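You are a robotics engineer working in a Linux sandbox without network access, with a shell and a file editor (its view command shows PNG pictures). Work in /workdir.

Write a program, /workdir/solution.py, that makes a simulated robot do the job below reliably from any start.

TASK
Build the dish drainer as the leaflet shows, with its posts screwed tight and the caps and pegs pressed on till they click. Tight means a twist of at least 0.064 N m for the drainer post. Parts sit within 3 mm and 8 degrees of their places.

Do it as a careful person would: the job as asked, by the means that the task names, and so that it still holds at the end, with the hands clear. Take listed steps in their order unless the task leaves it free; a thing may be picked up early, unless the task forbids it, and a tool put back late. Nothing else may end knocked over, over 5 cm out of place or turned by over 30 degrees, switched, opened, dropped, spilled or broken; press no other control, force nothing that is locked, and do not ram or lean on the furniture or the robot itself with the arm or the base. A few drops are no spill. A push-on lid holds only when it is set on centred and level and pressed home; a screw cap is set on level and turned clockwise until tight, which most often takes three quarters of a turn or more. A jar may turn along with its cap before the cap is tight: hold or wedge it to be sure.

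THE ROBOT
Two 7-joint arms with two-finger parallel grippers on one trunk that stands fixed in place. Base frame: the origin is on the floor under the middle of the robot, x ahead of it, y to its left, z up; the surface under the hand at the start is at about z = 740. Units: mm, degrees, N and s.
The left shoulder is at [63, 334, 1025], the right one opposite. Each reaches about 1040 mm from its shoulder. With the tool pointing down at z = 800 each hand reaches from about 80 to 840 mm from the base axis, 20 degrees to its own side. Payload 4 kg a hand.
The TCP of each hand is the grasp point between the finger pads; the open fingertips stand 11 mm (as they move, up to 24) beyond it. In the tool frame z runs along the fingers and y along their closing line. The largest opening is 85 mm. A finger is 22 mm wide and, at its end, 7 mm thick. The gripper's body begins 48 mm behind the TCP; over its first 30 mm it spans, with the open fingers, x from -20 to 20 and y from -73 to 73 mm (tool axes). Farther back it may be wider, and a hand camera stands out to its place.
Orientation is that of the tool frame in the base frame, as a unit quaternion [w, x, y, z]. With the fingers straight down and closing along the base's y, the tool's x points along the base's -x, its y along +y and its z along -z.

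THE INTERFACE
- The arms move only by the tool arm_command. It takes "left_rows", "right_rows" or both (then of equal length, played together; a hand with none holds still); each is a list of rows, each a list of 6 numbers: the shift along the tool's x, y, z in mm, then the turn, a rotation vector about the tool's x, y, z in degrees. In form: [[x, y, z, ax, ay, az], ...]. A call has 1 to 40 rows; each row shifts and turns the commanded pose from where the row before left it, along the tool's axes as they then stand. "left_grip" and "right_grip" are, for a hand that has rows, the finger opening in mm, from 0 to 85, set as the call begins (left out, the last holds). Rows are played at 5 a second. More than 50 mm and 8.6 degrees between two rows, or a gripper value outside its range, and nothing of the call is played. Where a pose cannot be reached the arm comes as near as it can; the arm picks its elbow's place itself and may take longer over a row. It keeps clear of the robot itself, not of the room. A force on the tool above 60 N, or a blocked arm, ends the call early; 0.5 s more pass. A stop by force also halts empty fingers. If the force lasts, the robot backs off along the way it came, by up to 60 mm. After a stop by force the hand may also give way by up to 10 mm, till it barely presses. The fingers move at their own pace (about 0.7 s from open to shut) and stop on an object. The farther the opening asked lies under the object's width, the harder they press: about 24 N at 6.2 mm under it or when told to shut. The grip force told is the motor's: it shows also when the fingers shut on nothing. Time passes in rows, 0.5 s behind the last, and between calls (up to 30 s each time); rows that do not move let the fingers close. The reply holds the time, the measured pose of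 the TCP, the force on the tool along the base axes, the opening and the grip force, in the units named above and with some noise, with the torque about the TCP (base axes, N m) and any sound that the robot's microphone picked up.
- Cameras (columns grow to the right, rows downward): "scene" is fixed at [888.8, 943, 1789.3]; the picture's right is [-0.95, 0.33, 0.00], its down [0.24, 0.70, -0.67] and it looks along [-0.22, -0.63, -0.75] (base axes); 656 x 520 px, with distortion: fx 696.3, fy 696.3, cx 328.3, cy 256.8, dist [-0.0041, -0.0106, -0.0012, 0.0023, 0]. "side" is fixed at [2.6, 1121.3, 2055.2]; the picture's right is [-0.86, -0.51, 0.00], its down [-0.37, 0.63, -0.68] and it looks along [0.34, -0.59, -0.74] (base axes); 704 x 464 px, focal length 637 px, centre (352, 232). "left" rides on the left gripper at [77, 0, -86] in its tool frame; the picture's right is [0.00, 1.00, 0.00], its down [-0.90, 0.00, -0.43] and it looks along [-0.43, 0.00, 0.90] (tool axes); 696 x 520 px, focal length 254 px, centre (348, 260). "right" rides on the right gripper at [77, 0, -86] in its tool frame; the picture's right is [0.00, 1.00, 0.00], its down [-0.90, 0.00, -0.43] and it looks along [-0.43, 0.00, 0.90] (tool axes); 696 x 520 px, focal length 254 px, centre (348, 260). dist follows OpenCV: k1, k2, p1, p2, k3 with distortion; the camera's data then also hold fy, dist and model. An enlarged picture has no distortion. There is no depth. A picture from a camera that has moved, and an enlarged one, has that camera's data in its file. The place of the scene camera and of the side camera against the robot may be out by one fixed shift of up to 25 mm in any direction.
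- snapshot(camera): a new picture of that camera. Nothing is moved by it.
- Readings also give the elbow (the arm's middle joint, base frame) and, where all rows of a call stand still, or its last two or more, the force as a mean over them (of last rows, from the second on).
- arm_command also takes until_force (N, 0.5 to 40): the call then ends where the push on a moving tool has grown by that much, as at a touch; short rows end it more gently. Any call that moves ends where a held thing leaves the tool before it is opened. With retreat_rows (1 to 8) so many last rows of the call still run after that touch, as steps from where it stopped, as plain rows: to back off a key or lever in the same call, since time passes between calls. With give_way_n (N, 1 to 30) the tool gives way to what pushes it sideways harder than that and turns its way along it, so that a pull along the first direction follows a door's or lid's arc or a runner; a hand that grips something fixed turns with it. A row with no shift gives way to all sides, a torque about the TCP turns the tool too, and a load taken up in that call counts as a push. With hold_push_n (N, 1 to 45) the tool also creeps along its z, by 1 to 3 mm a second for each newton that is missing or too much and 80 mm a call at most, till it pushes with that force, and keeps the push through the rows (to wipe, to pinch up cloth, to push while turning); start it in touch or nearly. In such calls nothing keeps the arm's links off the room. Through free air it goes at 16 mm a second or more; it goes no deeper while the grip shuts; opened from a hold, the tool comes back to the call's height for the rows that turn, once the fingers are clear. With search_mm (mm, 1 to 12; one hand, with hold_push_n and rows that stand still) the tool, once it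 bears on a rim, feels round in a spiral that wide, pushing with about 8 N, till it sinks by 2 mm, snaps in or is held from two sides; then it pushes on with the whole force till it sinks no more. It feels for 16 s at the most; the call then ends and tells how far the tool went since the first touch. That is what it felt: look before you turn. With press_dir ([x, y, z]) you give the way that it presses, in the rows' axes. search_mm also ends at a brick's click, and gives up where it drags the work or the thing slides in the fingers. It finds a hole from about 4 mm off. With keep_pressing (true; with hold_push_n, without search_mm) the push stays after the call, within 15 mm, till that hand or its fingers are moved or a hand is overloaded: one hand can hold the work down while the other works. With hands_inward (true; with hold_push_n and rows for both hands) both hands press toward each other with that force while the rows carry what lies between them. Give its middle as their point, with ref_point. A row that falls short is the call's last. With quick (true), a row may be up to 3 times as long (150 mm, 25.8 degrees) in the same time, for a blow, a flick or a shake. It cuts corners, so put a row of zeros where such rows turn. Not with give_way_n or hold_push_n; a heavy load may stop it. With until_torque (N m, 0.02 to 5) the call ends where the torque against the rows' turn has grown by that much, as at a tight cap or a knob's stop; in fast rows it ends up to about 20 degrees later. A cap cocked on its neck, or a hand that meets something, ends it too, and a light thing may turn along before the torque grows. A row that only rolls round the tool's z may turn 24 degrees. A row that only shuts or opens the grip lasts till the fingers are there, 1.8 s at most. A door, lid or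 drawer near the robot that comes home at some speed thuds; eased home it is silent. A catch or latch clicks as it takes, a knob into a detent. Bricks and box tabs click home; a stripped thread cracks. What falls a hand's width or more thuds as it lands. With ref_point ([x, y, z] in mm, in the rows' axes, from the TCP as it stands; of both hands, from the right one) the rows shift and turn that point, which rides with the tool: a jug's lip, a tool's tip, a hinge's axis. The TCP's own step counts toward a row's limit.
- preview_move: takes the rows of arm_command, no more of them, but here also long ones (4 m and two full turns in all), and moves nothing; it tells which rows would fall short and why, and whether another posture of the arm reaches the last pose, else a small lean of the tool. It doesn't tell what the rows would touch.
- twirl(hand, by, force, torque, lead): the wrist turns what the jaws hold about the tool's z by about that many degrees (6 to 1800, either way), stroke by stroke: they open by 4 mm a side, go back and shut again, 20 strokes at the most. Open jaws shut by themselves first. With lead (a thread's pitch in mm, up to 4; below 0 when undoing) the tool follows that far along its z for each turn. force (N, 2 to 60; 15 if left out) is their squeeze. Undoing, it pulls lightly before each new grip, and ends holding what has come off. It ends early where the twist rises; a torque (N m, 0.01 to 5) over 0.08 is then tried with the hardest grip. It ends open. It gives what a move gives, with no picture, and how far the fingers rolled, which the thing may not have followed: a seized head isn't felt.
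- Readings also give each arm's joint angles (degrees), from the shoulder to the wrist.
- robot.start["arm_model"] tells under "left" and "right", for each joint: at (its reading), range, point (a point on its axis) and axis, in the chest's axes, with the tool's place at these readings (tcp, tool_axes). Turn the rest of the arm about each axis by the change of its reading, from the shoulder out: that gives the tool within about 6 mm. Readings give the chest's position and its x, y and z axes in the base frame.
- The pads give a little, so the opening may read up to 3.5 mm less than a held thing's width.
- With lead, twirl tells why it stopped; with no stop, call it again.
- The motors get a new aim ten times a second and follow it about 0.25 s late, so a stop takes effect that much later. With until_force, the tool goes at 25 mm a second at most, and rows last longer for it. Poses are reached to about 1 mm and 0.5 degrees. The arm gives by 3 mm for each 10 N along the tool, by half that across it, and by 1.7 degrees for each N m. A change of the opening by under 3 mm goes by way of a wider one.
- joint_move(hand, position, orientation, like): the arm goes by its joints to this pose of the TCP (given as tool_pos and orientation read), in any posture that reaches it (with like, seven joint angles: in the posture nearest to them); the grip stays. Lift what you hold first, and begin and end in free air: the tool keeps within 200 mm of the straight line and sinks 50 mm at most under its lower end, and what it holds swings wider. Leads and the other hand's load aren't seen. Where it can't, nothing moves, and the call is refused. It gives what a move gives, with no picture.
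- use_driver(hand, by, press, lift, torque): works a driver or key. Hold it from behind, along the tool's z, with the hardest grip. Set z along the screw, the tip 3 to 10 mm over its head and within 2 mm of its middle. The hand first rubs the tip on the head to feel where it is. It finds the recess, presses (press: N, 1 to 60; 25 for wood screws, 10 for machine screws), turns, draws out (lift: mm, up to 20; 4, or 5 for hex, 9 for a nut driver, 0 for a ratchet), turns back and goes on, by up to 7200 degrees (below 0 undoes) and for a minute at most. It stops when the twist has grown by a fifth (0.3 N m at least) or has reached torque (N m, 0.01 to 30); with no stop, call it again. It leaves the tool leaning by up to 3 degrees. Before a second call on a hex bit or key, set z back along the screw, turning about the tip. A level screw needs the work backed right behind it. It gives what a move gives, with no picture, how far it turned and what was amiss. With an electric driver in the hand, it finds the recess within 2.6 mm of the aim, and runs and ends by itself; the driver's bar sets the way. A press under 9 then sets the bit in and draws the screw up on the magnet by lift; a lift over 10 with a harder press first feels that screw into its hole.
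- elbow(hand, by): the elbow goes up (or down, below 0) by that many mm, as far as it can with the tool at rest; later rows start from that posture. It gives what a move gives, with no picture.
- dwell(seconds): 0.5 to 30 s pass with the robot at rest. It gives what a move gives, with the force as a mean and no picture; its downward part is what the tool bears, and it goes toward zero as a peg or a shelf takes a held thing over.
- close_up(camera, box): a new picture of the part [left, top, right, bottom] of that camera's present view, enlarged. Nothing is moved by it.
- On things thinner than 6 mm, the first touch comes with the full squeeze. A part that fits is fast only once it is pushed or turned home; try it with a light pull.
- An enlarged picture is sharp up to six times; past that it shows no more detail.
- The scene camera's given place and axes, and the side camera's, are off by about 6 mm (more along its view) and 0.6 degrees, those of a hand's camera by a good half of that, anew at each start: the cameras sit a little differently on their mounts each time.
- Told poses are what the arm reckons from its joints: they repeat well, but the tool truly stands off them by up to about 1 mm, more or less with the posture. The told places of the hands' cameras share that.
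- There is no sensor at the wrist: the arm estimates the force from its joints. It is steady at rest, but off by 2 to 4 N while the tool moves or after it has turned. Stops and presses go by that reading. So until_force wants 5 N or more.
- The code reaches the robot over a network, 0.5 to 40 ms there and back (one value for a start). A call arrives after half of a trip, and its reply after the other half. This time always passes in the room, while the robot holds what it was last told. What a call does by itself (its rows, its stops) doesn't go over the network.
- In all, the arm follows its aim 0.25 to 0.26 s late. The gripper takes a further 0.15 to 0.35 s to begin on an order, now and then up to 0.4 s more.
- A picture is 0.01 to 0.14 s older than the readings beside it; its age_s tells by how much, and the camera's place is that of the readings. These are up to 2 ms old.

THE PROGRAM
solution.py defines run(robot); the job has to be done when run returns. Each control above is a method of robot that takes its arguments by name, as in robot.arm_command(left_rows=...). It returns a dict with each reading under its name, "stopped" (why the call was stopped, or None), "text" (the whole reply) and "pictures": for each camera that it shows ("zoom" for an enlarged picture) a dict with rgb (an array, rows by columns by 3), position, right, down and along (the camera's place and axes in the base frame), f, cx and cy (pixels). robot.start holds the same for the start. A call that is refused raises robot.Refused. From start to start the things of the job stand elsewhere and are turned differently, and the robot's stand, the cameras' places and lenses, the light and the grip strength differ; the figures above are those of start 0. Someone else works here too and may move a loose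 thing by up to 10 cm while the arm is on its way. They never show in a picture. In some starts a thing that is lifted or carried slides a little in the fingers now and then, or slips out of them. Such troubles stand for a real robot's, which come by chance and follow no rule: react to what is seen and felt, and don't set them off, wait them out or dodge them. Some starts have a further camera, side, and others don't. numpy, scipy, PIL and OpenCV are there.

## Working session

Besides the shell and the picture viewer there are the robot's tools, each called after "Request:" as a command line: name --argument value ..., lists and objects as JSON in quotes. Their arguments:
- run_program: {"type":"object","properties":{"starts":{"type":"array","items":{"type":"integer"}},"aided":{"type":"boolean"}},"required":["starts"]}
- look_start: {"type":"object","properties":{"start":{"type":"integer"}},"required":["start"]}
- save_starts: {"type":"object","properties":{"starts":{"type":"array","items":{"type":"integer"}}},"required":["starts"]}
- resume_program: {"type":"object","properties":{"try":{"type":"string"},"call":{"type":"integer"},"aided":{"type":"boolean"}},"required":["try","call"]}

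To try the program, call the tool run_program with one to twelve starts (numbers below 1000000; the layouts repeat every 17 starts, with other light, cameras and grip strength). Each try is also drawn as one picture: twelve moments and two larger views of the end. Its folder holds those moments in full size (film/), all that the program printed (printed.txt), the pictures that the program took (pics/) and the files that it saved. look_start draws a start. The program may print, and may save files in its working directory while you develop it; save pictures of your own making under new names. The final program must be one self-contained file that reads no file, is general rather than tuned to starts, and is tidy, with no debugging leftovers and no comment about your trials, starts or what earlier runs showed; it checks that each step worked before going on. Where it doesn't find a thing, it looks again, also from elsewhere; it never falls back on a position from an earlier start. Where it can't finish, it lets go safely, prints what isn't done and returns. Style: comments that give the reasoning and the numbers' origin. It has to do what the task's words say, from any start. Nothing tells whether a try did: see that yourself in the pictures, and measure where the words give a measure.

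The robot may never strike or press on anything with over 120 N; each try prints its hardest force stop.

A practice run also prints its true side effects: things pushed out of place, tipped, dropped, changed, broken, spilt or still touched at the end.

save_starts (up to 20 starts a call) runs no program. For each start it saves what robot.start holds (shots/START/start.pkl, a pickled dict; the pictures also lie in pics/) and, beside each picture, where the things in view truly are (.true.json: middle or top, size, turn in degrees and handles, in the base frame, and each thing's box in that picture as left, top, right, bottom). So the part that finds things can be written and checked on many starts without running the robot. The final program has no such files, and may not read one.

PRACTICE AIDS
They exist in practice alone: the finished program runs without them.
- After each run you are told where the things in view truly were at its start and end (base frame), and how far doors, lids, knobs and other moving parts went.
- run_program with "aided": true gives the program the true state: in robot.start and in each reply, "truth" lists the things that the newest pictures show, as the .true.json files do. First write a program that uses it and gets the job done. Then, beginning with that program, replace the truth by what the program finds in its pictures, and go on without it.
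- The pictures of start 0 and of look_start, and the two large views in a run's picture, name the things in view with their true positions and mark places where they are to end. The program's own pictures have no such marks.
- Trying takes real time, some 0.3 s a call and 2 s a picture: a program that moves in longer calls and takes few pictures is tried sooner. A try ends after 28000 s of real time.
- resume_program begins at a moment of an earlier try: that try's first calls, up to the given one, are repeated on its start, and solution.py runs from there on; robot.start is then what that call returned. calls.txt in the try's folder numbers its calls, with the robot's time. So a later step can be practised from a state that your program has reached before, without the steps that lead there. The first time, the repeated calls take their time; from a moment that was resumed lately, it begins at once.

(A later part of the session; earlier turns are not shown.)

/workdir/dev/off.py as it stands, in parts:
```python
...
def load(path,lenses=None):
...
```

```bash
cd /workdir; cat dev/t4.py | head -60; ls start0/pics shots/0/pics; cat shots/0/pics/000_scene.true.json | head -c 2500; echo; cat runs/012_start16/calls.txt | head -30; tail -30 runs/010_start11/printed.txt | cut -c1-400
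```

```text
exec(open('/workdir/dev/off.py').read())
from scipy.optimize import minimize
def prof(make,x0,items,sd,show=None,iters=4):
    """items: list of (T, views, spread). joint fit of the shape's parameters and poses"""
    x=np.array(x0,float);Ts=[i[0] for i in items]
    for it in range(iters):
        sh=make(x);obs=[]
        for k,(T,vs,sp) in enumerate(items):
            if it==0: Ts[k]=fit(sh,T,vs,sp).pose
            for v in vs:
                line=outline(sh,Ts[k],v)
                if len(line.points)<3: continue
                e,ok=find_edges(v,line,Ts[k],[4,2.5,1.5,1][min(it,3)]);obs.append((k,v,e[ok]))
        def f(y):
            sh_=make(y[:len(x)],True);d=y[len(x):].reshape(-1,6);out=[(y[:len(x)]-x0)/sd*.3]
            for j,(k,v,e) in enumerate(obs):
                T=Ts[k]@pose(d[k,:3],d[k,3:]);dist=[]
                for piece in sh_:
                    h=cv2.convexHull(v.project(moved(T,piece)).astype(np.float32))
                    dist.append([cv2.pointPolygonTest(h,(float(a),float(b)),True) for a,b in e+d[len(Ts)+j,:2]*v.scale(T[:3,3])])
                out.append(np.max(dist,0)/v.scale(T[:3,3]));out.append(d[len(Ts)+j]*1.)
            for k,(T0,_,sp) in enumerate(items):
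                T=Ts[k]@pose(d[k,:3],d[k,3:]);out.append(np.r_[T[:3,3]-T0[:3,3],turn_of(T@inverse(T0))]/np.array(sp)*.3)
            return np.concatenate(out)
        y0=np.r_[x,np.zeros(6*(len(Ts)+len(obs)))]
        def jac(y):
            f0=f(y);return np.array([(f(y+np.eye(len(y))[i]*.02)-f0)/.02 for i in range(len(y))]).T
        s=least_squares(f,y0,jac,loss='soft_l1',f_scale=.2,max_nfev=6);x=s.x[:len(x)]
        for k in range(len(Ts)): d=s.x[len(x)+6*k:][:6];Ts[k]=Ts[k]@pose(d[:3],d[3:])
    print('x',x,'med',np.median(abs(s.fun)).round(3),[T[:3,3] for T in Ts]);return [draw(v,[(make(x),T)],mask=False) for T,(_,vs,_) in zip(Ts,items) for v in vs]
def mk(col,fn): return lambda x,raw=False: fn(x) if raw else Shape('x',col,fn(x))
def setup(path,s):
    V,lenses=load(path+'/log.pkl');tb=[t for t in truth(s) if 'base' in t['name']][0];calib(V,pose((*tb['centre'][:2],740))@spin(tb['yaw']));return V
if __name__=='__main__':
    V=setup('runs/012_start16',16);ims=[]
    up=(3,3,.2,.2,.2,.01)
    ims+=prof(mk('pink',lambda x:[turned((x[0],0),(x[1],x[2]),(x[1],x[3]),(x[4],x[5]),(x[6],x[7]),(.1,x[8]))]),[8,9,4,13,7.6,18,4.5,21,21.7],
      [(pose((346,225,749),(0,-90,0)),[V[3],V[4]],(3,3,.5,.1,1,3)),(pose((461,166,749),(90,0,0)),[V[5]],(3,3,.2,1,.1,3)),(pose((395,99,740)),[V[6],V[7]],up)],1)
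    ims+=prof(mk('dark',lambda x:[turned((x[0],0),(x[0],x[1]),(x[2],x[3])),turned((x[2],x[3]),(x[2],x[4]),(x[5],x[6]))]),[8,12,5,16,64,3,70],[(pose((378,-103,740)),[V[11],V[12],V[13]],up)],3)
    mont(ims,'tmp/a.png',3,.8)
shots/0/pics:
000_left.json
000_left.png
000_left.true.json
000_right.json
000_right.png
000_right.true.json
000_scene.json
000_scene.png
000_scene.true.json
000_side.json
000_side.png
000_side.true.json

start0/pics:
000_left.json
000_left.png
000_right.json
000_right.png
000_scene.json
000_scene.png
000_side.json
000_side.png
{"time_s": 0.0, "things": [{"name": "drainer base", "centre": [604.0, 0.0, 753.0], "size": [320.0, 220.0, 27.0], "yaw": -11.0, "tilt": 0, "foot_top_z": [740.0, 767.0], "box": [223, 193, 392, 290]}, {"name": "plate hoop", "centre": [605.0, 424.0, 789.0], "size": [6.0, 97.0, 82.0], "yaw": -90.0, "tilt": 0, "foot_top_z": [748.0, 830.0], "box": [355, 383, 412, 421]}, {"name": "plate hoop", "centre": [605.0, 382.0, 789.0], "size": [6.0, 97.0, 82.0], "yaw": -90.0, "tilt": 0, "foot_top_z": [748.0, 830.0], "box": [346, 362, 401, 400]}, {"name": "plate hoop", "centre": [605.0, 340.0, 789.0], "size": [6.0, 97.0, 82.0], "yaw": -90.0, "tilt": 0, "foot_top_z": [748.0, 830.0], "box": [337, 341, 392, 379]}, {"name": "plate hoop", "centre": [605.0, 298.0, 789.0], "size": [6.0, 97.0, 82.0], "yaw": -90.0, "tilt": 0, "foot_top_z": [748.0, 830.0], "box": [329, 322, 383, 359]}, {"name": "plate hoop", "centre": [605.0, 256.0, 789.0], "size": [6.0, 97.0, 82.0], "yaw": -90.0, "tilt": 0, "foot_top_z": [748.0, 830.0], "box": [322, 304, 373, 341]}, {"name": "drainer shelf", "centre": [780.0, -267.0, 757.0], "size": [128.0, 206.0, 22.0], "yaw": -85.0, "tilt": 3, "foot_top_z": [740.0, 774.0], "box": [147, 144, 246, 201]}, {"name": "cutlery cup", "centre": [406.0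, -243.0, 783.0], "size": [59.0, 59.0, 86.0], "yaw": 153.0, "tilt": 0, "foot_top_z": [740.0, 826.0], "box": [341, 114, 369, 157]}, {"name": "drainer post", "centre": [725.0, 422.0, 812.0], "size": [14.0, 14.0, 128.0], "yaw": -90.0, "tilt": 0, "foot_top_z": [748.0, 876.0], "box": [307, 392, 317, 440]}, {"name": "ball cap", "centre": [437.0, 241.0, 751.0], "size": [18.0, 18.0, 22.0], "yaw": 39.0, "tilt": 0, "foot_top_z": [740.0, 761.0], "box": [423, 300, 434, 313]}, {"name": "drainer post", "centre": [725.0, 367.0, 812.0], "size": [14.0, 14.0, 128.0], "yaw": -90.0, "tilt": 0, "foot_top_z": [748.0, 876.0], "box": [296, 363, 306, 411]}, {"name": "ball cap", "centre": [640.0, 500.0, 751.0], "size": [18.0, 18.0, 22.0], "yaw": -53.0, "tilt": 0, "foot_top_z": [740.0, 761.0], "box": [373, 455, 385, 470]}, {"name": "drainer post", "centre": [725.0, 312.0, 812.0], "size": [14.0, 14.0, 128.0], "yaw": -90.0, "tilt": 0, "foot_top_z": [748.0, 876.0], "box": [286, 336, 296, 384]}, {"name": "ball cap", "centre": [466.0, 450.0, 759.0], "size": [18.0, 18.0, 22.0], "yaw": 72.0, "tilt": 0, "foot_top_z": [748.0, 769.0], "box": [459, 395, 472, 409]}, {"name": "drainer post", "centre": [725.0, 257.0, 812.0], "size": [14.0, 14.0, 128.0], "yaw": -90.0, 
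1 2.5 s arm_command
2 5.5 s arm_command
3 7.1 s arm_command
4 7.2 s close_up
5 9.3 s arm_command
6 10.0 s arm_command
7 10.0 s close_up
8 12.0 s arm_command
9 12.9 s arm_command
10 12.9 s close_up
11 13.8 s arm_command
12 15.6 s arm_command
13 16.6 s arm_command
14 16.7 s close_up
15 17.5 s arm_command
16 19.8 s arm_command
17 20.9 s arm_command
18 20.9 s close_up
19 21.9 s arm_command
20 22.6 s arm_command
21 23.5 s arm_command
22 23.5 s close_up
23 24.2 s arm_command
24 26.0 s arm_command
25 26.9 s arm_command
26 26.9 s close_up
27 27.6 s arm_command
28 29.5 s arm_command
29 30.4 s arm_command
30 30.5 s close_up
back 84.2 [433.9, -53.8, 868.3] yaw -98.9 Tz 0.0 [-1.1, 0.0, 0.9] 0.1 -87.8 []
shut 85.3 [434.2, -53.0, 868.0] yaw -98.9 Tz -0.07 [-1.3, 0.1, 1.4] 35.9 -87.8 []
roll 89.9 [434.3, -53.0, 867.2] yaw -39.3 Tz 0.37 [-2.2, 0.3, 4.7] 36.0 134.1 []
open 91.1 [434.2, -53.0, 867.2] yaw -39.2 Tz 0.41 [-1.3, -0.5, 1.4] 0.0 134.1 []
back 95.8 [434.5, -53.1, 867.2] yaw -100.0 Tz -0.26 [-1.1, 1.7, -1.7] 0.0 -89.0 []
shut 97.1 [434.1, -53.3, 866.7] yaw -100.0 Tz -0.21 [-0.5, 1.4, -0.8] 37.8 -88.9 []
roll 99.3 [434.0, -52.7, 866.4] yaw 119.7 Tz -0.25 [-0.4, 1.2, 0.1] 38.2 -7.4 []
r0 100.0 [434.0, -52.7, 866.4] yaw 112.0 Tz -0.15 [0.5, 0.6, -0.4] 38.7 -0.6 []
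r1 100.7 [434.0, -52.7, 866.3] yaw 103.9 Tz -0.07 [0.7, 0.6, 0.2] 37.7 6.5 []
r2 101.4 [434.1, -52.6, 866.3] yaw 96.2 Tz -0.21 [-0.4, 0.4, -2.1] 38.3 13.3 []
r3 102.1 [434.0, -52.6, 866.3] yaw 87.9 Tz -0.06 [0.4, 0.1, -0.2] 38.6 20.5 []
r4 102.9 [434.1, -52.6, 866.3] yaw 80.0 Tz -0.13 [0.4, -0.4, -0.5] 38.4 27.5 []
r5 103.6 [434.1, -52.7, 866.3] yaw 72.4 Tz 0.15 [0.7, -1.2, -0.9] 37.8 34.1 []
r6 104.3 [434.4, -52.4, 866.3] yaw 64.2 Tz 0.21 [-1.5, 3.7, 1.3] 38.3 40.5 []
r7 105.1 [434.1, -52.9, 866.3] yaw 56.2 Tz 0.12 [-1.6, 0.6, -0.3] 38.0 47.6 []
r8 105.8 [434.3, -52.7, 866.3] yaw 48.2 Tz 0.12 [0.5, 1.6, 0.5] 38.1 54.7 []
r9 106.6 [434.1, -52.9, 866.3] yaw 40.3 Tz 0.17 [-1.0, 0.9, -1.1] 37.6 61.7 []
r10 107.3 [434.5, -52.6, 866.3] yaw 32.0 Tz 0.18 [0.2, -0.4, 0.1] 37.7 69.2 []
r11 108.0 [434.3, -52.8, 866.3] yaw 24.2 Tz 0.24 [-0.7, -0.4, 1.3] 38.0 76.2 []
r12 108.7 [434.3, -52.9, 866.3] yaw 16.2 Tz 0.22 [-1.6, -0.3, 0.3] 37.3 83.4 []
r13 109.4 [434.3, -52.9, 866.3] yaw 8.4 Tz 0.26 [-1.9, 0.7, 0.8] 38.3 90.6 []
r14 110.2 [434.5, -52.9, 866.4] yaw 0.2 Tz 0.41 [-1.9, 0.3, 1.9] 38.4 97.3 []
r15 110.9 [434.3, -52.9, 866.4] yaw -8.0 Tz 0.42 [-1.6, -0.5, 2.1] 37.9 104.9 []
r16 111.6 [434.5, -53.0, 866.4] yaw -15.7 Tz 0.37 [-1.1, -0.3, 1.8] 37.6 111.9 []
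r17 112.3 [434.4, -53.0, 866.4] yaw -23.8 Tz 0.42 [-1.6, 0.0, 2.1] 37.3 119.4 []
r18 113.0 [434.4, -53.0, 866.4] yaw -31.7 Tz 0.32 [-2.4, 0.7, 2.6] 38.1 126.7 []
r19 113.7 [434.2, -53.0, 866.4] yaw -39.7 Tz 0.43 [-1.7, -0.7, 2.6] 37.9 134.1 []
open 115.1 [434.2, -53.0, 866.4] yaw -40.2 Tz 0.31 [-2.1, -1.0, 2.4] 0.1 134.6 []
```

View /workdir/start0/pics/000_scene.png

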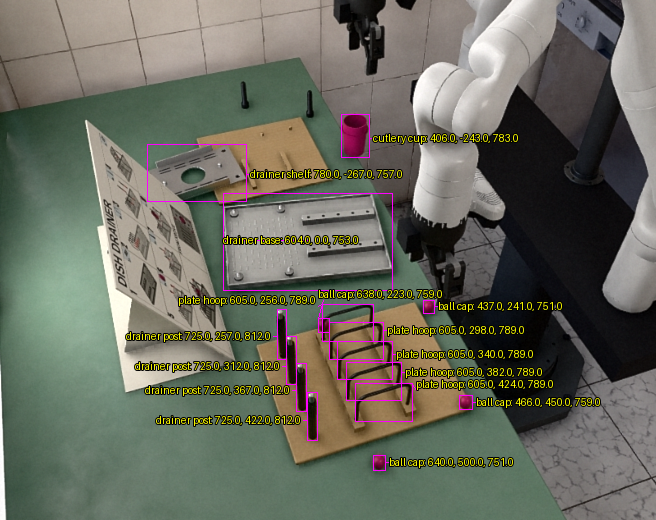

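View /workdir/tmp/a.png

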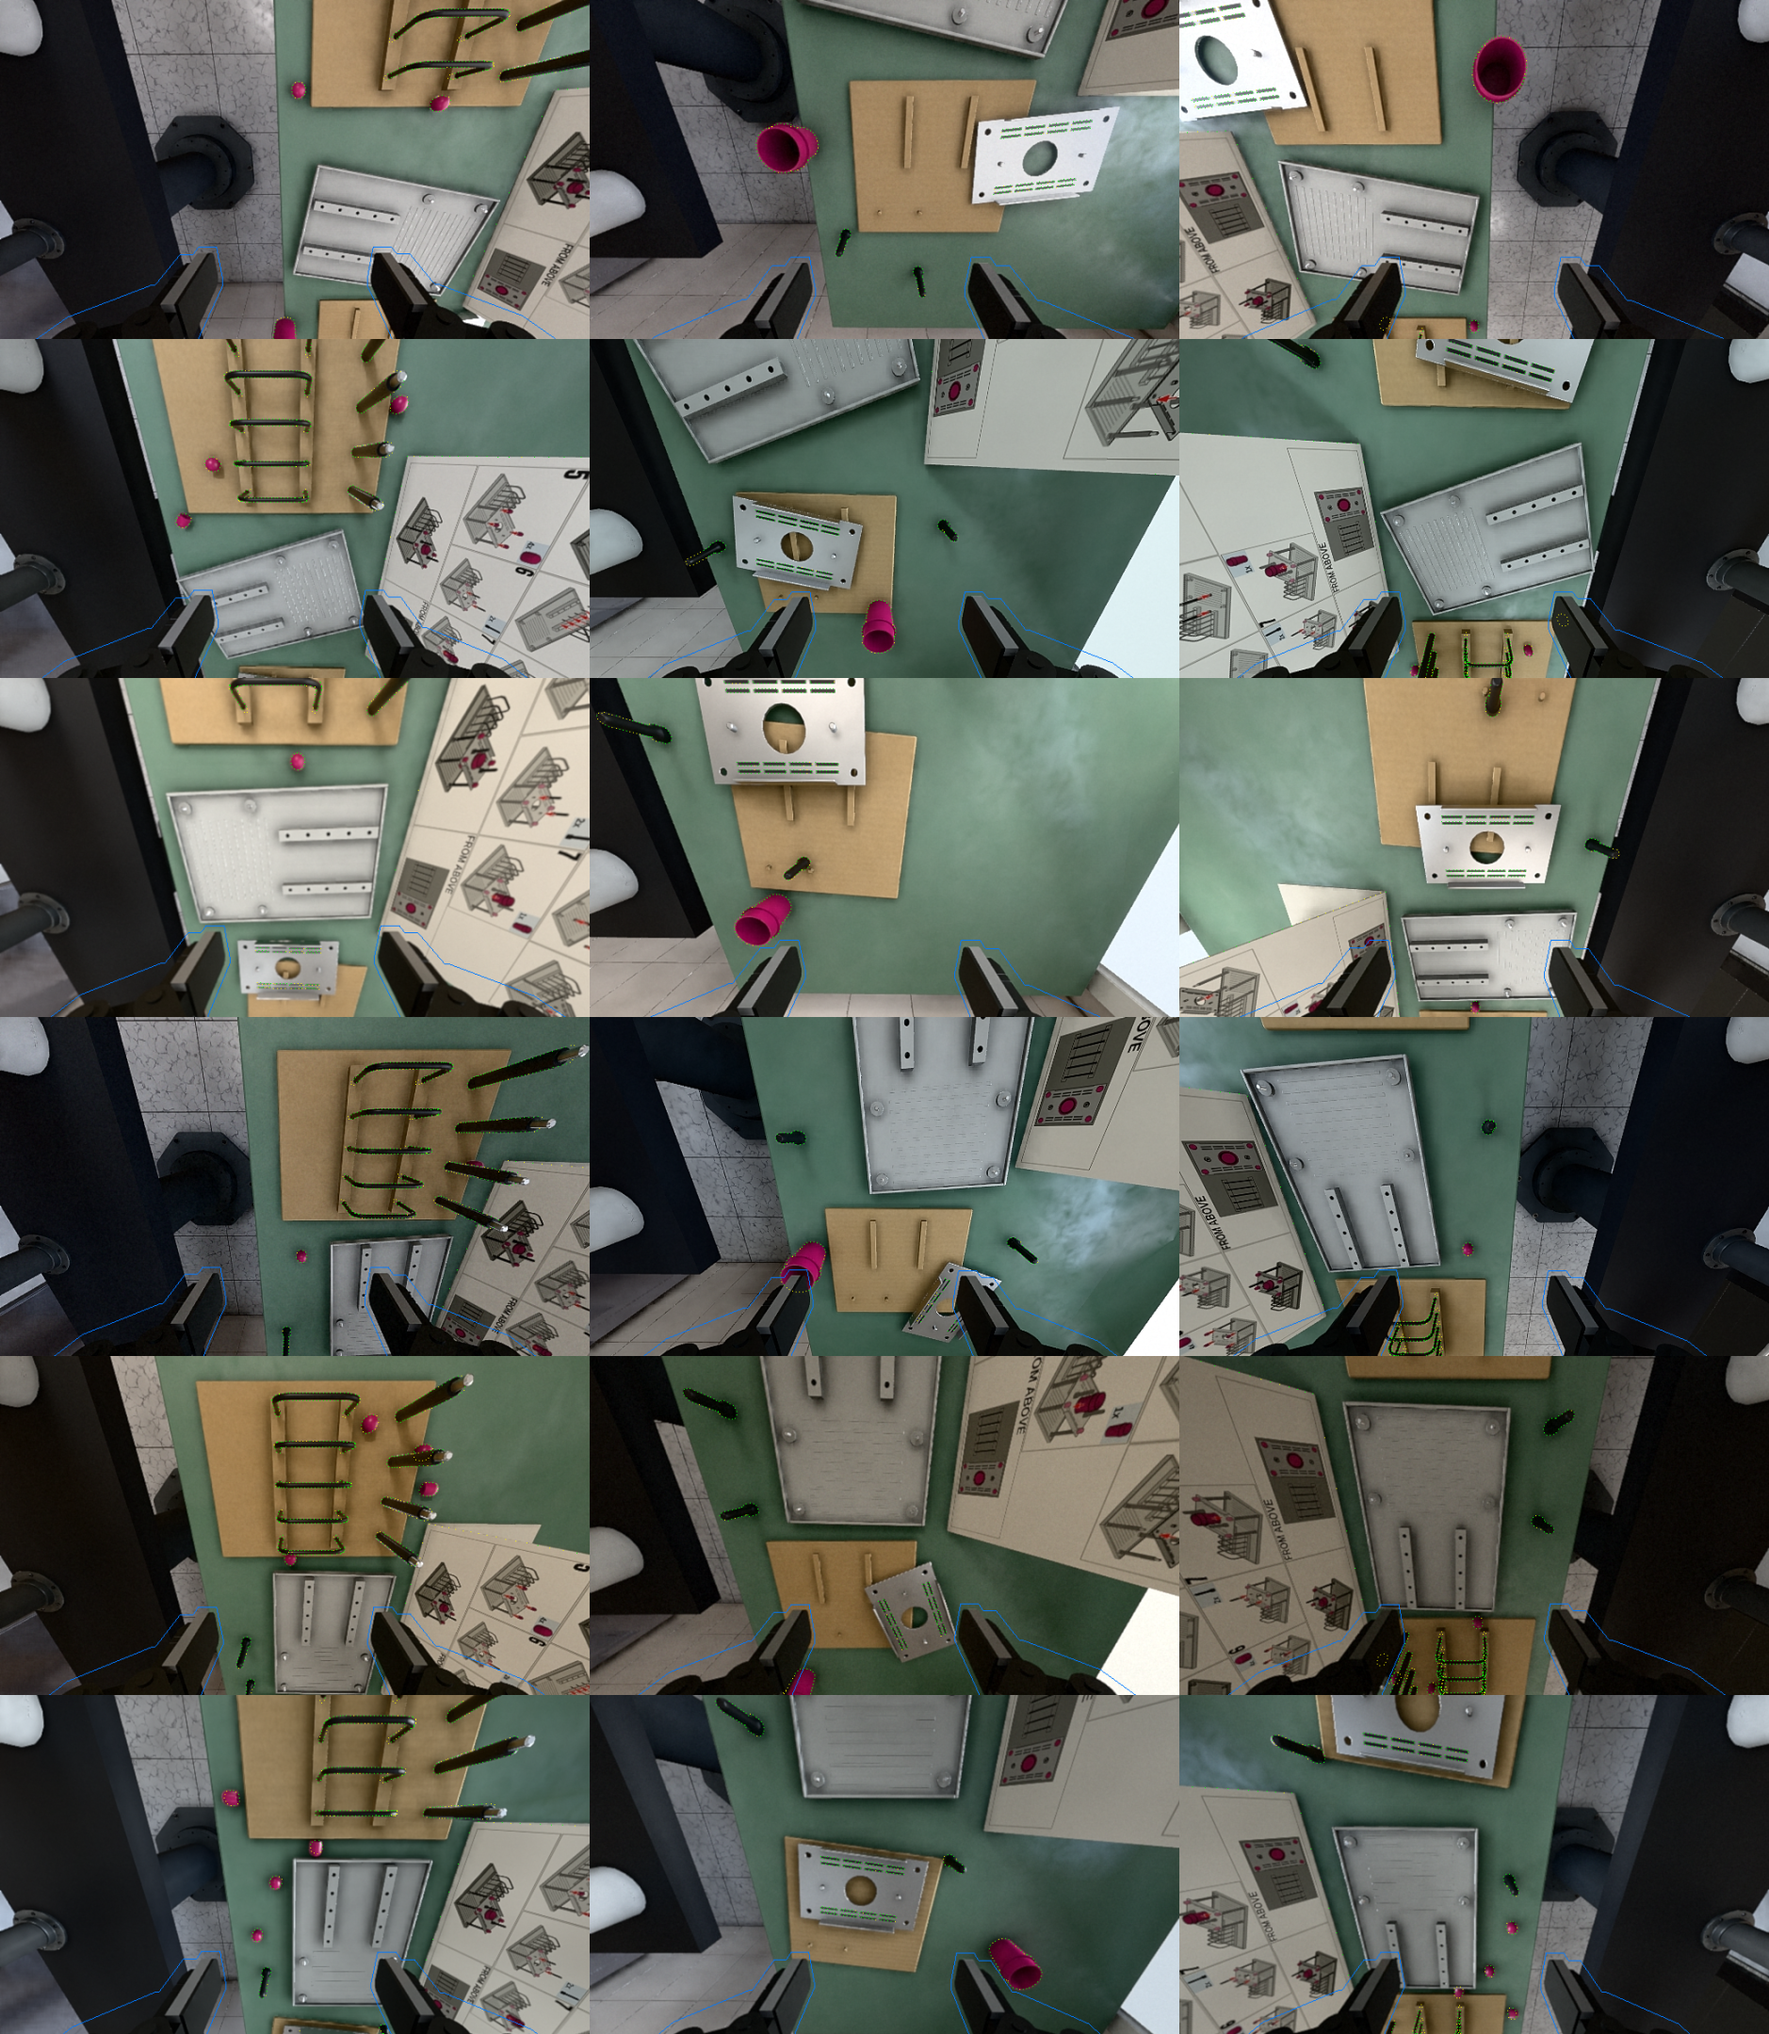

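```bash
cd /workdir; grep -h "^     " runs/*/printed.txt | sed 's/[0-9.]\+/N/g' | sort | uniq -c | sort -rn | cut -c1-420 | head -30; grep -ho "stop [^N].* rt" runs/*/printed.txt | sed 's/[0-9.]\+/N/g'| sort | uniq -c | cut -c1-300; cat dev/e3.py | head -80
```

```text
      7      left joints allow a turn about the tool's z of: [N, -N]
      4      left hand out of reach, approached as far as the arm can: row N (row N: joint N at its end (N is at the shoulder); short by N mm and N degrees) | left joints allow a turn about the tool's z of: [N, -N]
      3      stopped in row N (left hand): the force on the tool changed by as much as was asked; the commanded pose now lies on the row's line, as far along as the tool got
      3      right joints allow a turn about the tool's z of: [N, N]
      3      right joints allow a turn about the tool's z of: [N, -N]
      3      right hand out of reach, approached as far as the arm can: row N (row N: joint N, N at its end (N is at the shoulder); short by N mm and N degrees) | right joints allow a turn about the tool's z of: [N, N]
      3      right hand out of reach, approached as far as the arm can: row N (row N: joint N at its end (N is at the shoulder); short by N mm and N degrees)
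      3      left hand out of reach, approached as far as the arm can: row N (row N: joint N, N at its end (N is at the shoulder); short by N mm and N degrees) | left joints allow a turn about the tool's z of: [N, -N]
      2      stopped in row N (left hand): the torque grew by the amount asked; the commanded pose is now the measured one
      1      the left tool went since the first touch: [N, N, -N] | stopped in row N (left hand): it sank and bears again, or is held from two sides; the commanded pose is now the measured one
      1      right hand out of reach, approached as far as the arm can: row N (row N: joint N at its end (N is at the shoulder); short by N mm and N degrees) | right joints allow a turn about the tool's z of: [N, N]
      1      left hand out of reach, approached as far as the arm can: row N (row N: joint N at its end (N is at the shoulder); short by N mm and N degrees)
      1      fingers rolled: N | strokes: N | stopped: the twist at the wrist rose to the torque asked for
      1      fingers rolled: N | strokes: N | stopped: the jaws are shut, and hold nothing
      1      fingers rolled: N | strokes: N
      1            ~~~~~~~~~~~~^^
      1 stop stopped in row N (left hand): it sank and bears again, or is held from two sides; the commanded pose is now the measured one rt
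      3 stop stopped in row N (left hand): the force on the tool changed by as much as was asked; the commanded pose now lies on the row's line, as far along as the tool got rt
      2 stop stopped in row N (left hand): the torque grew by the amount asked; the commanded pose is now the measured one rt
      1 stop the jaws are shut, and hold nothing rt
      1 stop the twist at the wrist rose to the torque asked for rt
def run(robot):
    x=X(robot);x.cams=robot.start['pictures'];h='left'
    c=x.cams['scene']['position'];P=np.array([430,-250,960.]);v=P+[0,0,70]-c;v/=np.linalg.norm(v)
    z=np.array([0,0,-1.])+v*v[2];z/=np.linalg.norm(z)
    for tag,R in(('side',np.c_[np.cross(v,z),v,z]),('front',np.c_[-v,np.cross(z,-v),z])):
        x.go('right',P,R,quick=True,grip=85 if tag=='side' else 20,still=2);x.zoom_at('scene',P-R[:,2]*110,1.7,tag)
    x.go('right',[400,-450,1000],down(180),quick=True)
    x.go(h,[505,206,920],down(180),grip=30,quick=True)
    print(list(robot.snapshot(camera='left')))
    x.zoom_at(h,[505,206,800],2.5,'hover')
    x.go(h,[505,206,838]);x.rel(h,[[0]*6],grip=0,tag='shut')
    x.zoom_at(h,[505,206,800],2,'held')
    x.go(h,[505,206,870],step=15,tag='lift',still=2)
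    x.go(h,[505,206,950],tag='lift',still=2)
    x.zoom_at(h,[505,206,900],2,'air')
    B=np.array([524.4,-17.3,0]);H=B+Rz(-92.73)@[-76+62,0,0];R=down(180-2.73)
    x.go(h,H+[0,0,950],R)
    x.go(h,H+[0,0,767+90+6],R,still=2)
    x.go(h,H+[0,0,767+90+6],R,still=2)
    x.zoom_at(h,H+[0,0,780],2.5,'over')
    x.zoom_at('scene',H+[0,0,800],5,'over')
    for k in range(7):
        r=x.go(h,H+[0,0,767+90+2-4*k],R,step=2,until_force=8,still=2,tag='in')
        if r['stopped']: break
    x.zoom_at(h,H+[0,0,780],2.5,'in')
    x.rel(h,[[0]*6]*8,hold_push_n=15,tag='push')
    x.rel(h,[[0]*6],grip=22,tag='open')
    x.go(h,H+[0,0,940],R)
    x.zoom_at('scene',H+[0,0,800],5,'done')
    # post
    x.go(h,[625,207,930],down(90),grip=35)
    x.zoom_at(h,[625,207,820],2.5,'phover')
    x.go(h,[625,207,858]);x.rel(h,[[0]*6],grip=0,tag='shut')
    x.go(h,[625,207,880],step=10,tag='lift',still=2)
    x.go(h,[625,207,960],tag='lift',still=2)
    x.zoom_at(h,[625,207,900],2,'pair')
    S=B+Rz(-92.73)@[43,-88,0]
    x.go(h,S+[0,0,960],down(90))
    x.go(h,S+[0,0,767+110+8],down(90),still=2);x.go(h,S+[0,0,767+110+8],down(90),still=2)
    x.zoom_at(h,S+[0,0,770],5,'pover')
    x.zoom_at('scene',S+[0,0,770],6,'pover')
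    for k in range(7):
        r=x.go(h,S+[0,0,767+110+2-4*k],down(90),step=2,until_force=8,still=2,tag='in')
        if r['stopped']: break
    x.zoom_at('scene',S+[0,0,770],6,'pin')
    x.save()
```

```bash
cd /workdir; cat dev/e5.py; cat dev/t3.py | head -50; python3 - <<'E'
import pickle
L=pickle.load(open('runs/012_start16/log.pkl','rb'))
print(L[3][3].keys()); print(L[3][3]['text']); print({k:(v if k!='rgb' else v.shape) for k,v in L[3][2].items()})
s=pickle.load(open('shots/3/start.pkl','rb')); print(s.keys())
E
```

```text
def run(robot):
    x=X(robot);t0=time.time();print('T0',t0)
    for c in ('left','right','scene'): x.log.append(('start',c,robot.start['pictures'][c],{k:v for k,v in robot.start.items() if k!='pictures'}))
    b=[t for t in robot.start['truth'] if t['name']=='drainer base'][0]
    H=np.array([*b['centre'][:2],767])+Rz(b['yaw'])@[-76,0,0]
    def view(h,T,yaw,d,z,tag,pitch=0,off=8):
        R=down(yaw,pitch)
        dirn=R@np.array([-np.sin(np.radians(off)),0,np.cos(np.radians(off))])
        c=np.array(T)-dirn*d
        x.go(h,c-R@[77,0,-86],R,quick=True,quiet=True);x.zoom_at(h,T,z,tag)
    x.go('right',[430,-470,1020],down(270),quick=True,quiet=True);x.snap('right','survey')
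    for p,yaw in (([430,480,1020],90),([540,290,1020],90),([430,130,1020],270)):
        x.go('left',p,down(yaw),quick=True,quiet=True);x.snap('left','survey')
    hd=np.degrees(np.arctan2(H[1]-330,H[0]-60))
    view('left',H,hd+270,300,2,'cal',off=0);view('left',H,hd+180,270,2,'cal',pitch=-20,off=15);view('left',H,hd+90,230,1.6,'cal',off=20)
    x.go('left',[380,480,1000],down(180),quick=True,quiet=True)
    for p,yaw in (([540,-280,1020],270),([430,-120,1020],90)):
        x.go('right',p,down(yaw),quick=True,quiet=True);x.snap('right','survey')
    hd=np.degrees(np.arctan2(H[1]+330,H[0]-60))
    view('right',H,hd+90,300,2,'cal',off=0);view('right',H,hd+180,270,2,'cal',pitch=-20,off=15);view('right',H,hd+270,230,1.6,'cal',off=20)
    x.save();print('T1',time.time()-t0,x.last['t'])
exec(open('/workdir/dev/off.py').read())
for path in ['runs/012_start16']+[f'runs/011_start{s}' for s in (0,4,7)]:
  L=pickle.load(open(path+'/log.pkl','rb'))
  for h in HANDS:
    A=[];b=[];rv=[]
    for tag,hh,p,r in L:
        if hh!=h: continue
        tool=q2T(r[h+'_tool_pos'],r[h+'_orientation']);A.append(np.c_[tool[:3,:3],np.eye(3)]);b.append(p['position']-tool[:3,3])
        C=np.eye(4);C[:3,:3]=np.c_[p['right'],p['down'],p['along']];rv.append(turn_of(inverse(tool@CAMERA)@C))
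    A=np.concatenate(A);b=np.concatenate(b);x=np.linalg.lstsq(A,b,rcond=None)[0];print(path,h,x,np.std(A@x-b).round(2),np.mean(rv,0),np.std(rv,0))
print(p['right'],p['position'],r['left_orientation'])
dict_keys(['stopped', 'text', 't', 'left_tool_pos', 'left_orientation', 'left_contact_force', 'left_torque', 'left_gripper_width', 'left_finger_force', 'left_joint angles', 'left_elbow', 'right_tool_pos', 'right_orientation', 'right_contact_force', 'right_torque', 'right_gripper_width', 'right_finger_force', 'right_joint angles', 'right_elbow', "left joints allow a turn about the tool's z of", 'chest position', 'chest axes', 'truth'])
t: 16.6
left_tool_pos: [335.7, 300.9, 864.4]
left_orientation: [0.002, 0.708, -0.706, -0.001]
left_contact_force: [1.2, -0.6, -1.3]
left_torque: [0.02, 0.07, 0.15]
left_gripper_width: 85.2
left_finger_force: 0.1
left_joint angles: [-33.6, 21.0, -49.0, 130.6, 25.6, 38.3, 55.7]
left_elbow: [177.9, 416.9, 1419.0]
right_tool_pos: [430.2, -469.0, 1020.0]
right_orientation: [0.002, 0.707, 0.707, 0.002]
right_contact_force: [0.6, 1.9, -4.3]
right_torque: [-0.4, 0.04, 0.07]
right_gripper_width: 85.2
right_finger_force: 0.1
right_joint angles: [1.8, 13.9, 28.8, 96.8, -7.2, 70.8, 118.6]
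right_elbow: [164.1, -333.1, 1431.9]
left joints allow a turn about the tool's z of: [190.0, -350.0]
chest position: [0.1, 0.0, 1024.8]
chest axes: [[1.0, 0.0, 0.0], [0.0, 1.0, 0.0], [0.0, 0.0, 1.0]]
{'position': array([336.5, 225.4, 951.1]), 'right': array([-1.    , -0.0038,  0.0038]), 'down': array([-0.0019,  0.9036,  0.4284]), 'along': array([-0.0051,  0.4283, -0.9036]), 'f': 1519.5, 'cx': 348.0, 'cy': 980.2, 'age_s': 0.13, 'rgb': (520, 696, 3)}
dict_keys(['stopped', 'text', 't', 'left_tool_pos', 'left_orientation', 'left_contact_force', 'left_torque', 'left_gripper_width', 'left_finger_force', 'left_joint angles', 'left_elbow', 'right_tool_pos', 'right_orientation', 'right_contact_force', 'right_torque', 'right_gripper_width', 'right_finger_force', 'right_joint angles', 'right_elbow', 'chest position', 'chest axes', 'pictures', 'arm_model'])
```

```bash
cd /workdir; grep -l "candidates(BASE" dev/*.py; grep -n -B3 -A12 "candidates(BASE" dev/t[1-9].py | head -70; python3 - <<'E'
import json,glob
for s in range(17):
    D={}
    for f in glob.glob(f'/workdir/shots/{s}/pics/*.true.json'):
        for t in json.load(open(f))['things']: D[(t['name'],tuple(t['centre']))]=t
    n={}
    for (k,c),t in D.items(): n.setdefault(k,[]).append(t)
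    print(s,{k:len(v) for k,v in n.items() if k not in ('plate hoop','drainer post') or len(v)<4},[(t['centre'][:2],t['yaw']) for t in n['drainer base']])
E
```

```text
0 {'drainer base': 1, 'drainer shelf': 1, 'cutlery cup': 1, 'ball cap': 4} [([604.0, 0.0], -11.0)]
1 {'drainer base': 1, 'drainer shelf': 1, 'cutlery cup': 1, 'ball cap': 4} [([516.0, -131.0], -90.0)]
2 {'drainer base': 1, 'drainer shelf': 1, 'cutlery cup': 1, 'ball cap': 4} [([452.0, 68.0], -89.0)]
3 {'drainer base': 1, 'drainer shelf': 1, 'cutlery cup': 1, 'ball cap': 4} [([424.0, -56.0], -90.0)]
4 {'drainer base': 1, 'drainer shelf': 1, 'cutlery cup': 1, 'ball cap': 4} [([397.0, -60.0], 18.0)]
5 {'drainer base': 1, 'drainer shelf': 1, 'cutlery cup': 1, 'ball cap': 4} [([417.0, -124.0], 87.0)]
6 {'drainer base': 1, 'drainer shelf': 1, 'cutlery cup': 1, 'ball cap': 4} [([439.0, 19.0], -91.0)]
7 {'drainer base': 1, 'drainer shelf': 1, 'cutlery cup': 1, 'ball cap': 4} [([402.0, 105.0], -178.0)]
8 {'drainer base': 1, 'drainer shelf': 1, 'cutlery cup': 1, 'ball cap': 4} [([455.0, 115.0], 179.0)]
9 {'drainer base': 1, 'drainer shelf': 1, 'cutlery cup': 1, 'ball cap': 4} [([435.0, -33.0], -90.0)]
10 {'drainer base': 1, 'drainer shelf': 1, 'cutlery cup': 1, 'ball cap': 4} [([614.0, -123.0], -86.0)]
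11 {'drainer base': 1, 'drainer shelf': 1, 'cutlery cup': 1, 'ball cap': 4} [([524.0, -18.0], -93.0)]
12 {'drainer base': 1, 'drainer shelf': 1, 'cutlery cup': 1, 'ball cap': 4} [([497.0, 39.0], -91.0)]
13 {'drainer base': 1, 'drainer shelf': 1, 'cutlery cup': 1, 'ball cap': 4} [([500.0, -24.0], -89.0)]
14 {'drainer base': 1, 'drainer shelf': 1, 'cutlery cup': 1, 'ball cap': 4} [([498.0, -119.0], -92.0)]
15 {'drainer base': 1, 'drainer shelf': 1, 'cutlery cup': 1, 'ball cap': 4} [([537.0, 40.0], -89.0)]
16 {'drainer base': 1, 'drainer shelf': 1, 'cutlery cup': 1, 'ball cap': 4} [([535.0, -20.0], -90.0)]
```

```bash
cd /workdir; cat dev/t1.py dev/t2.py | cut -c1-260
```

```text
exec(open('/workdir/dev/off.py').read())
for s,path in [(s,f'runs/011_start{s}') for s in (0,4,7,10,14,16)]+[(16,'runs/012_start16'),(11,'runs/004_start11')]:
    V,lenses=load(path+'/log.pkl')
    tb=[t for t in truth(s) if 'base' in t['name']][0];print(s,tb['centre'],tb['yaw'])
    t=time.time();b,S=calib(V,pose((*tb['centre'][:2],740))@spin(tb['yaw']))
    print('  cal',b[:3,3],round(yaw_of(b),2),[np.r_[l.error[:3,3],turn_of(l.error)] for l in lenses.values()],len(S),time.time()-t)
    for v,_ in S:
        f=fit(BASE,b,[v],(1,1,.01,.01,.01,.5));print('  ',v.hand[0],f.pose[:2,3]-b[:2,3],end='')
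    print()
exec(open('/workdir/dev/off.py').read())
s=16
V,lenses=load(f'runs/011_start{s}/log.pkl')
tb=[t for t in truth(s) if 'base' in t['name']][0]
b=pose((*tb['centre'][:2],740))@spin(tb['yaw'])
ims=[]
for v in V:
    if v and v.tag=='cal':
        f=fit(BASE,b,[v],(4,4,3,.3,.3,1));print(f.pose[:3,3],yaw_of(f.pose),f.agreement,f.count,v.tool[:3,3],turn_of(inverse(v.tool@CAMERA)@v.told),(inverse(v.tool@CAMERA)@v.told)[:3,3]);ims.append(draw(v,[(BASE,f.pose)]))
mont(ims,'tmp/a.png',3,.9)
```

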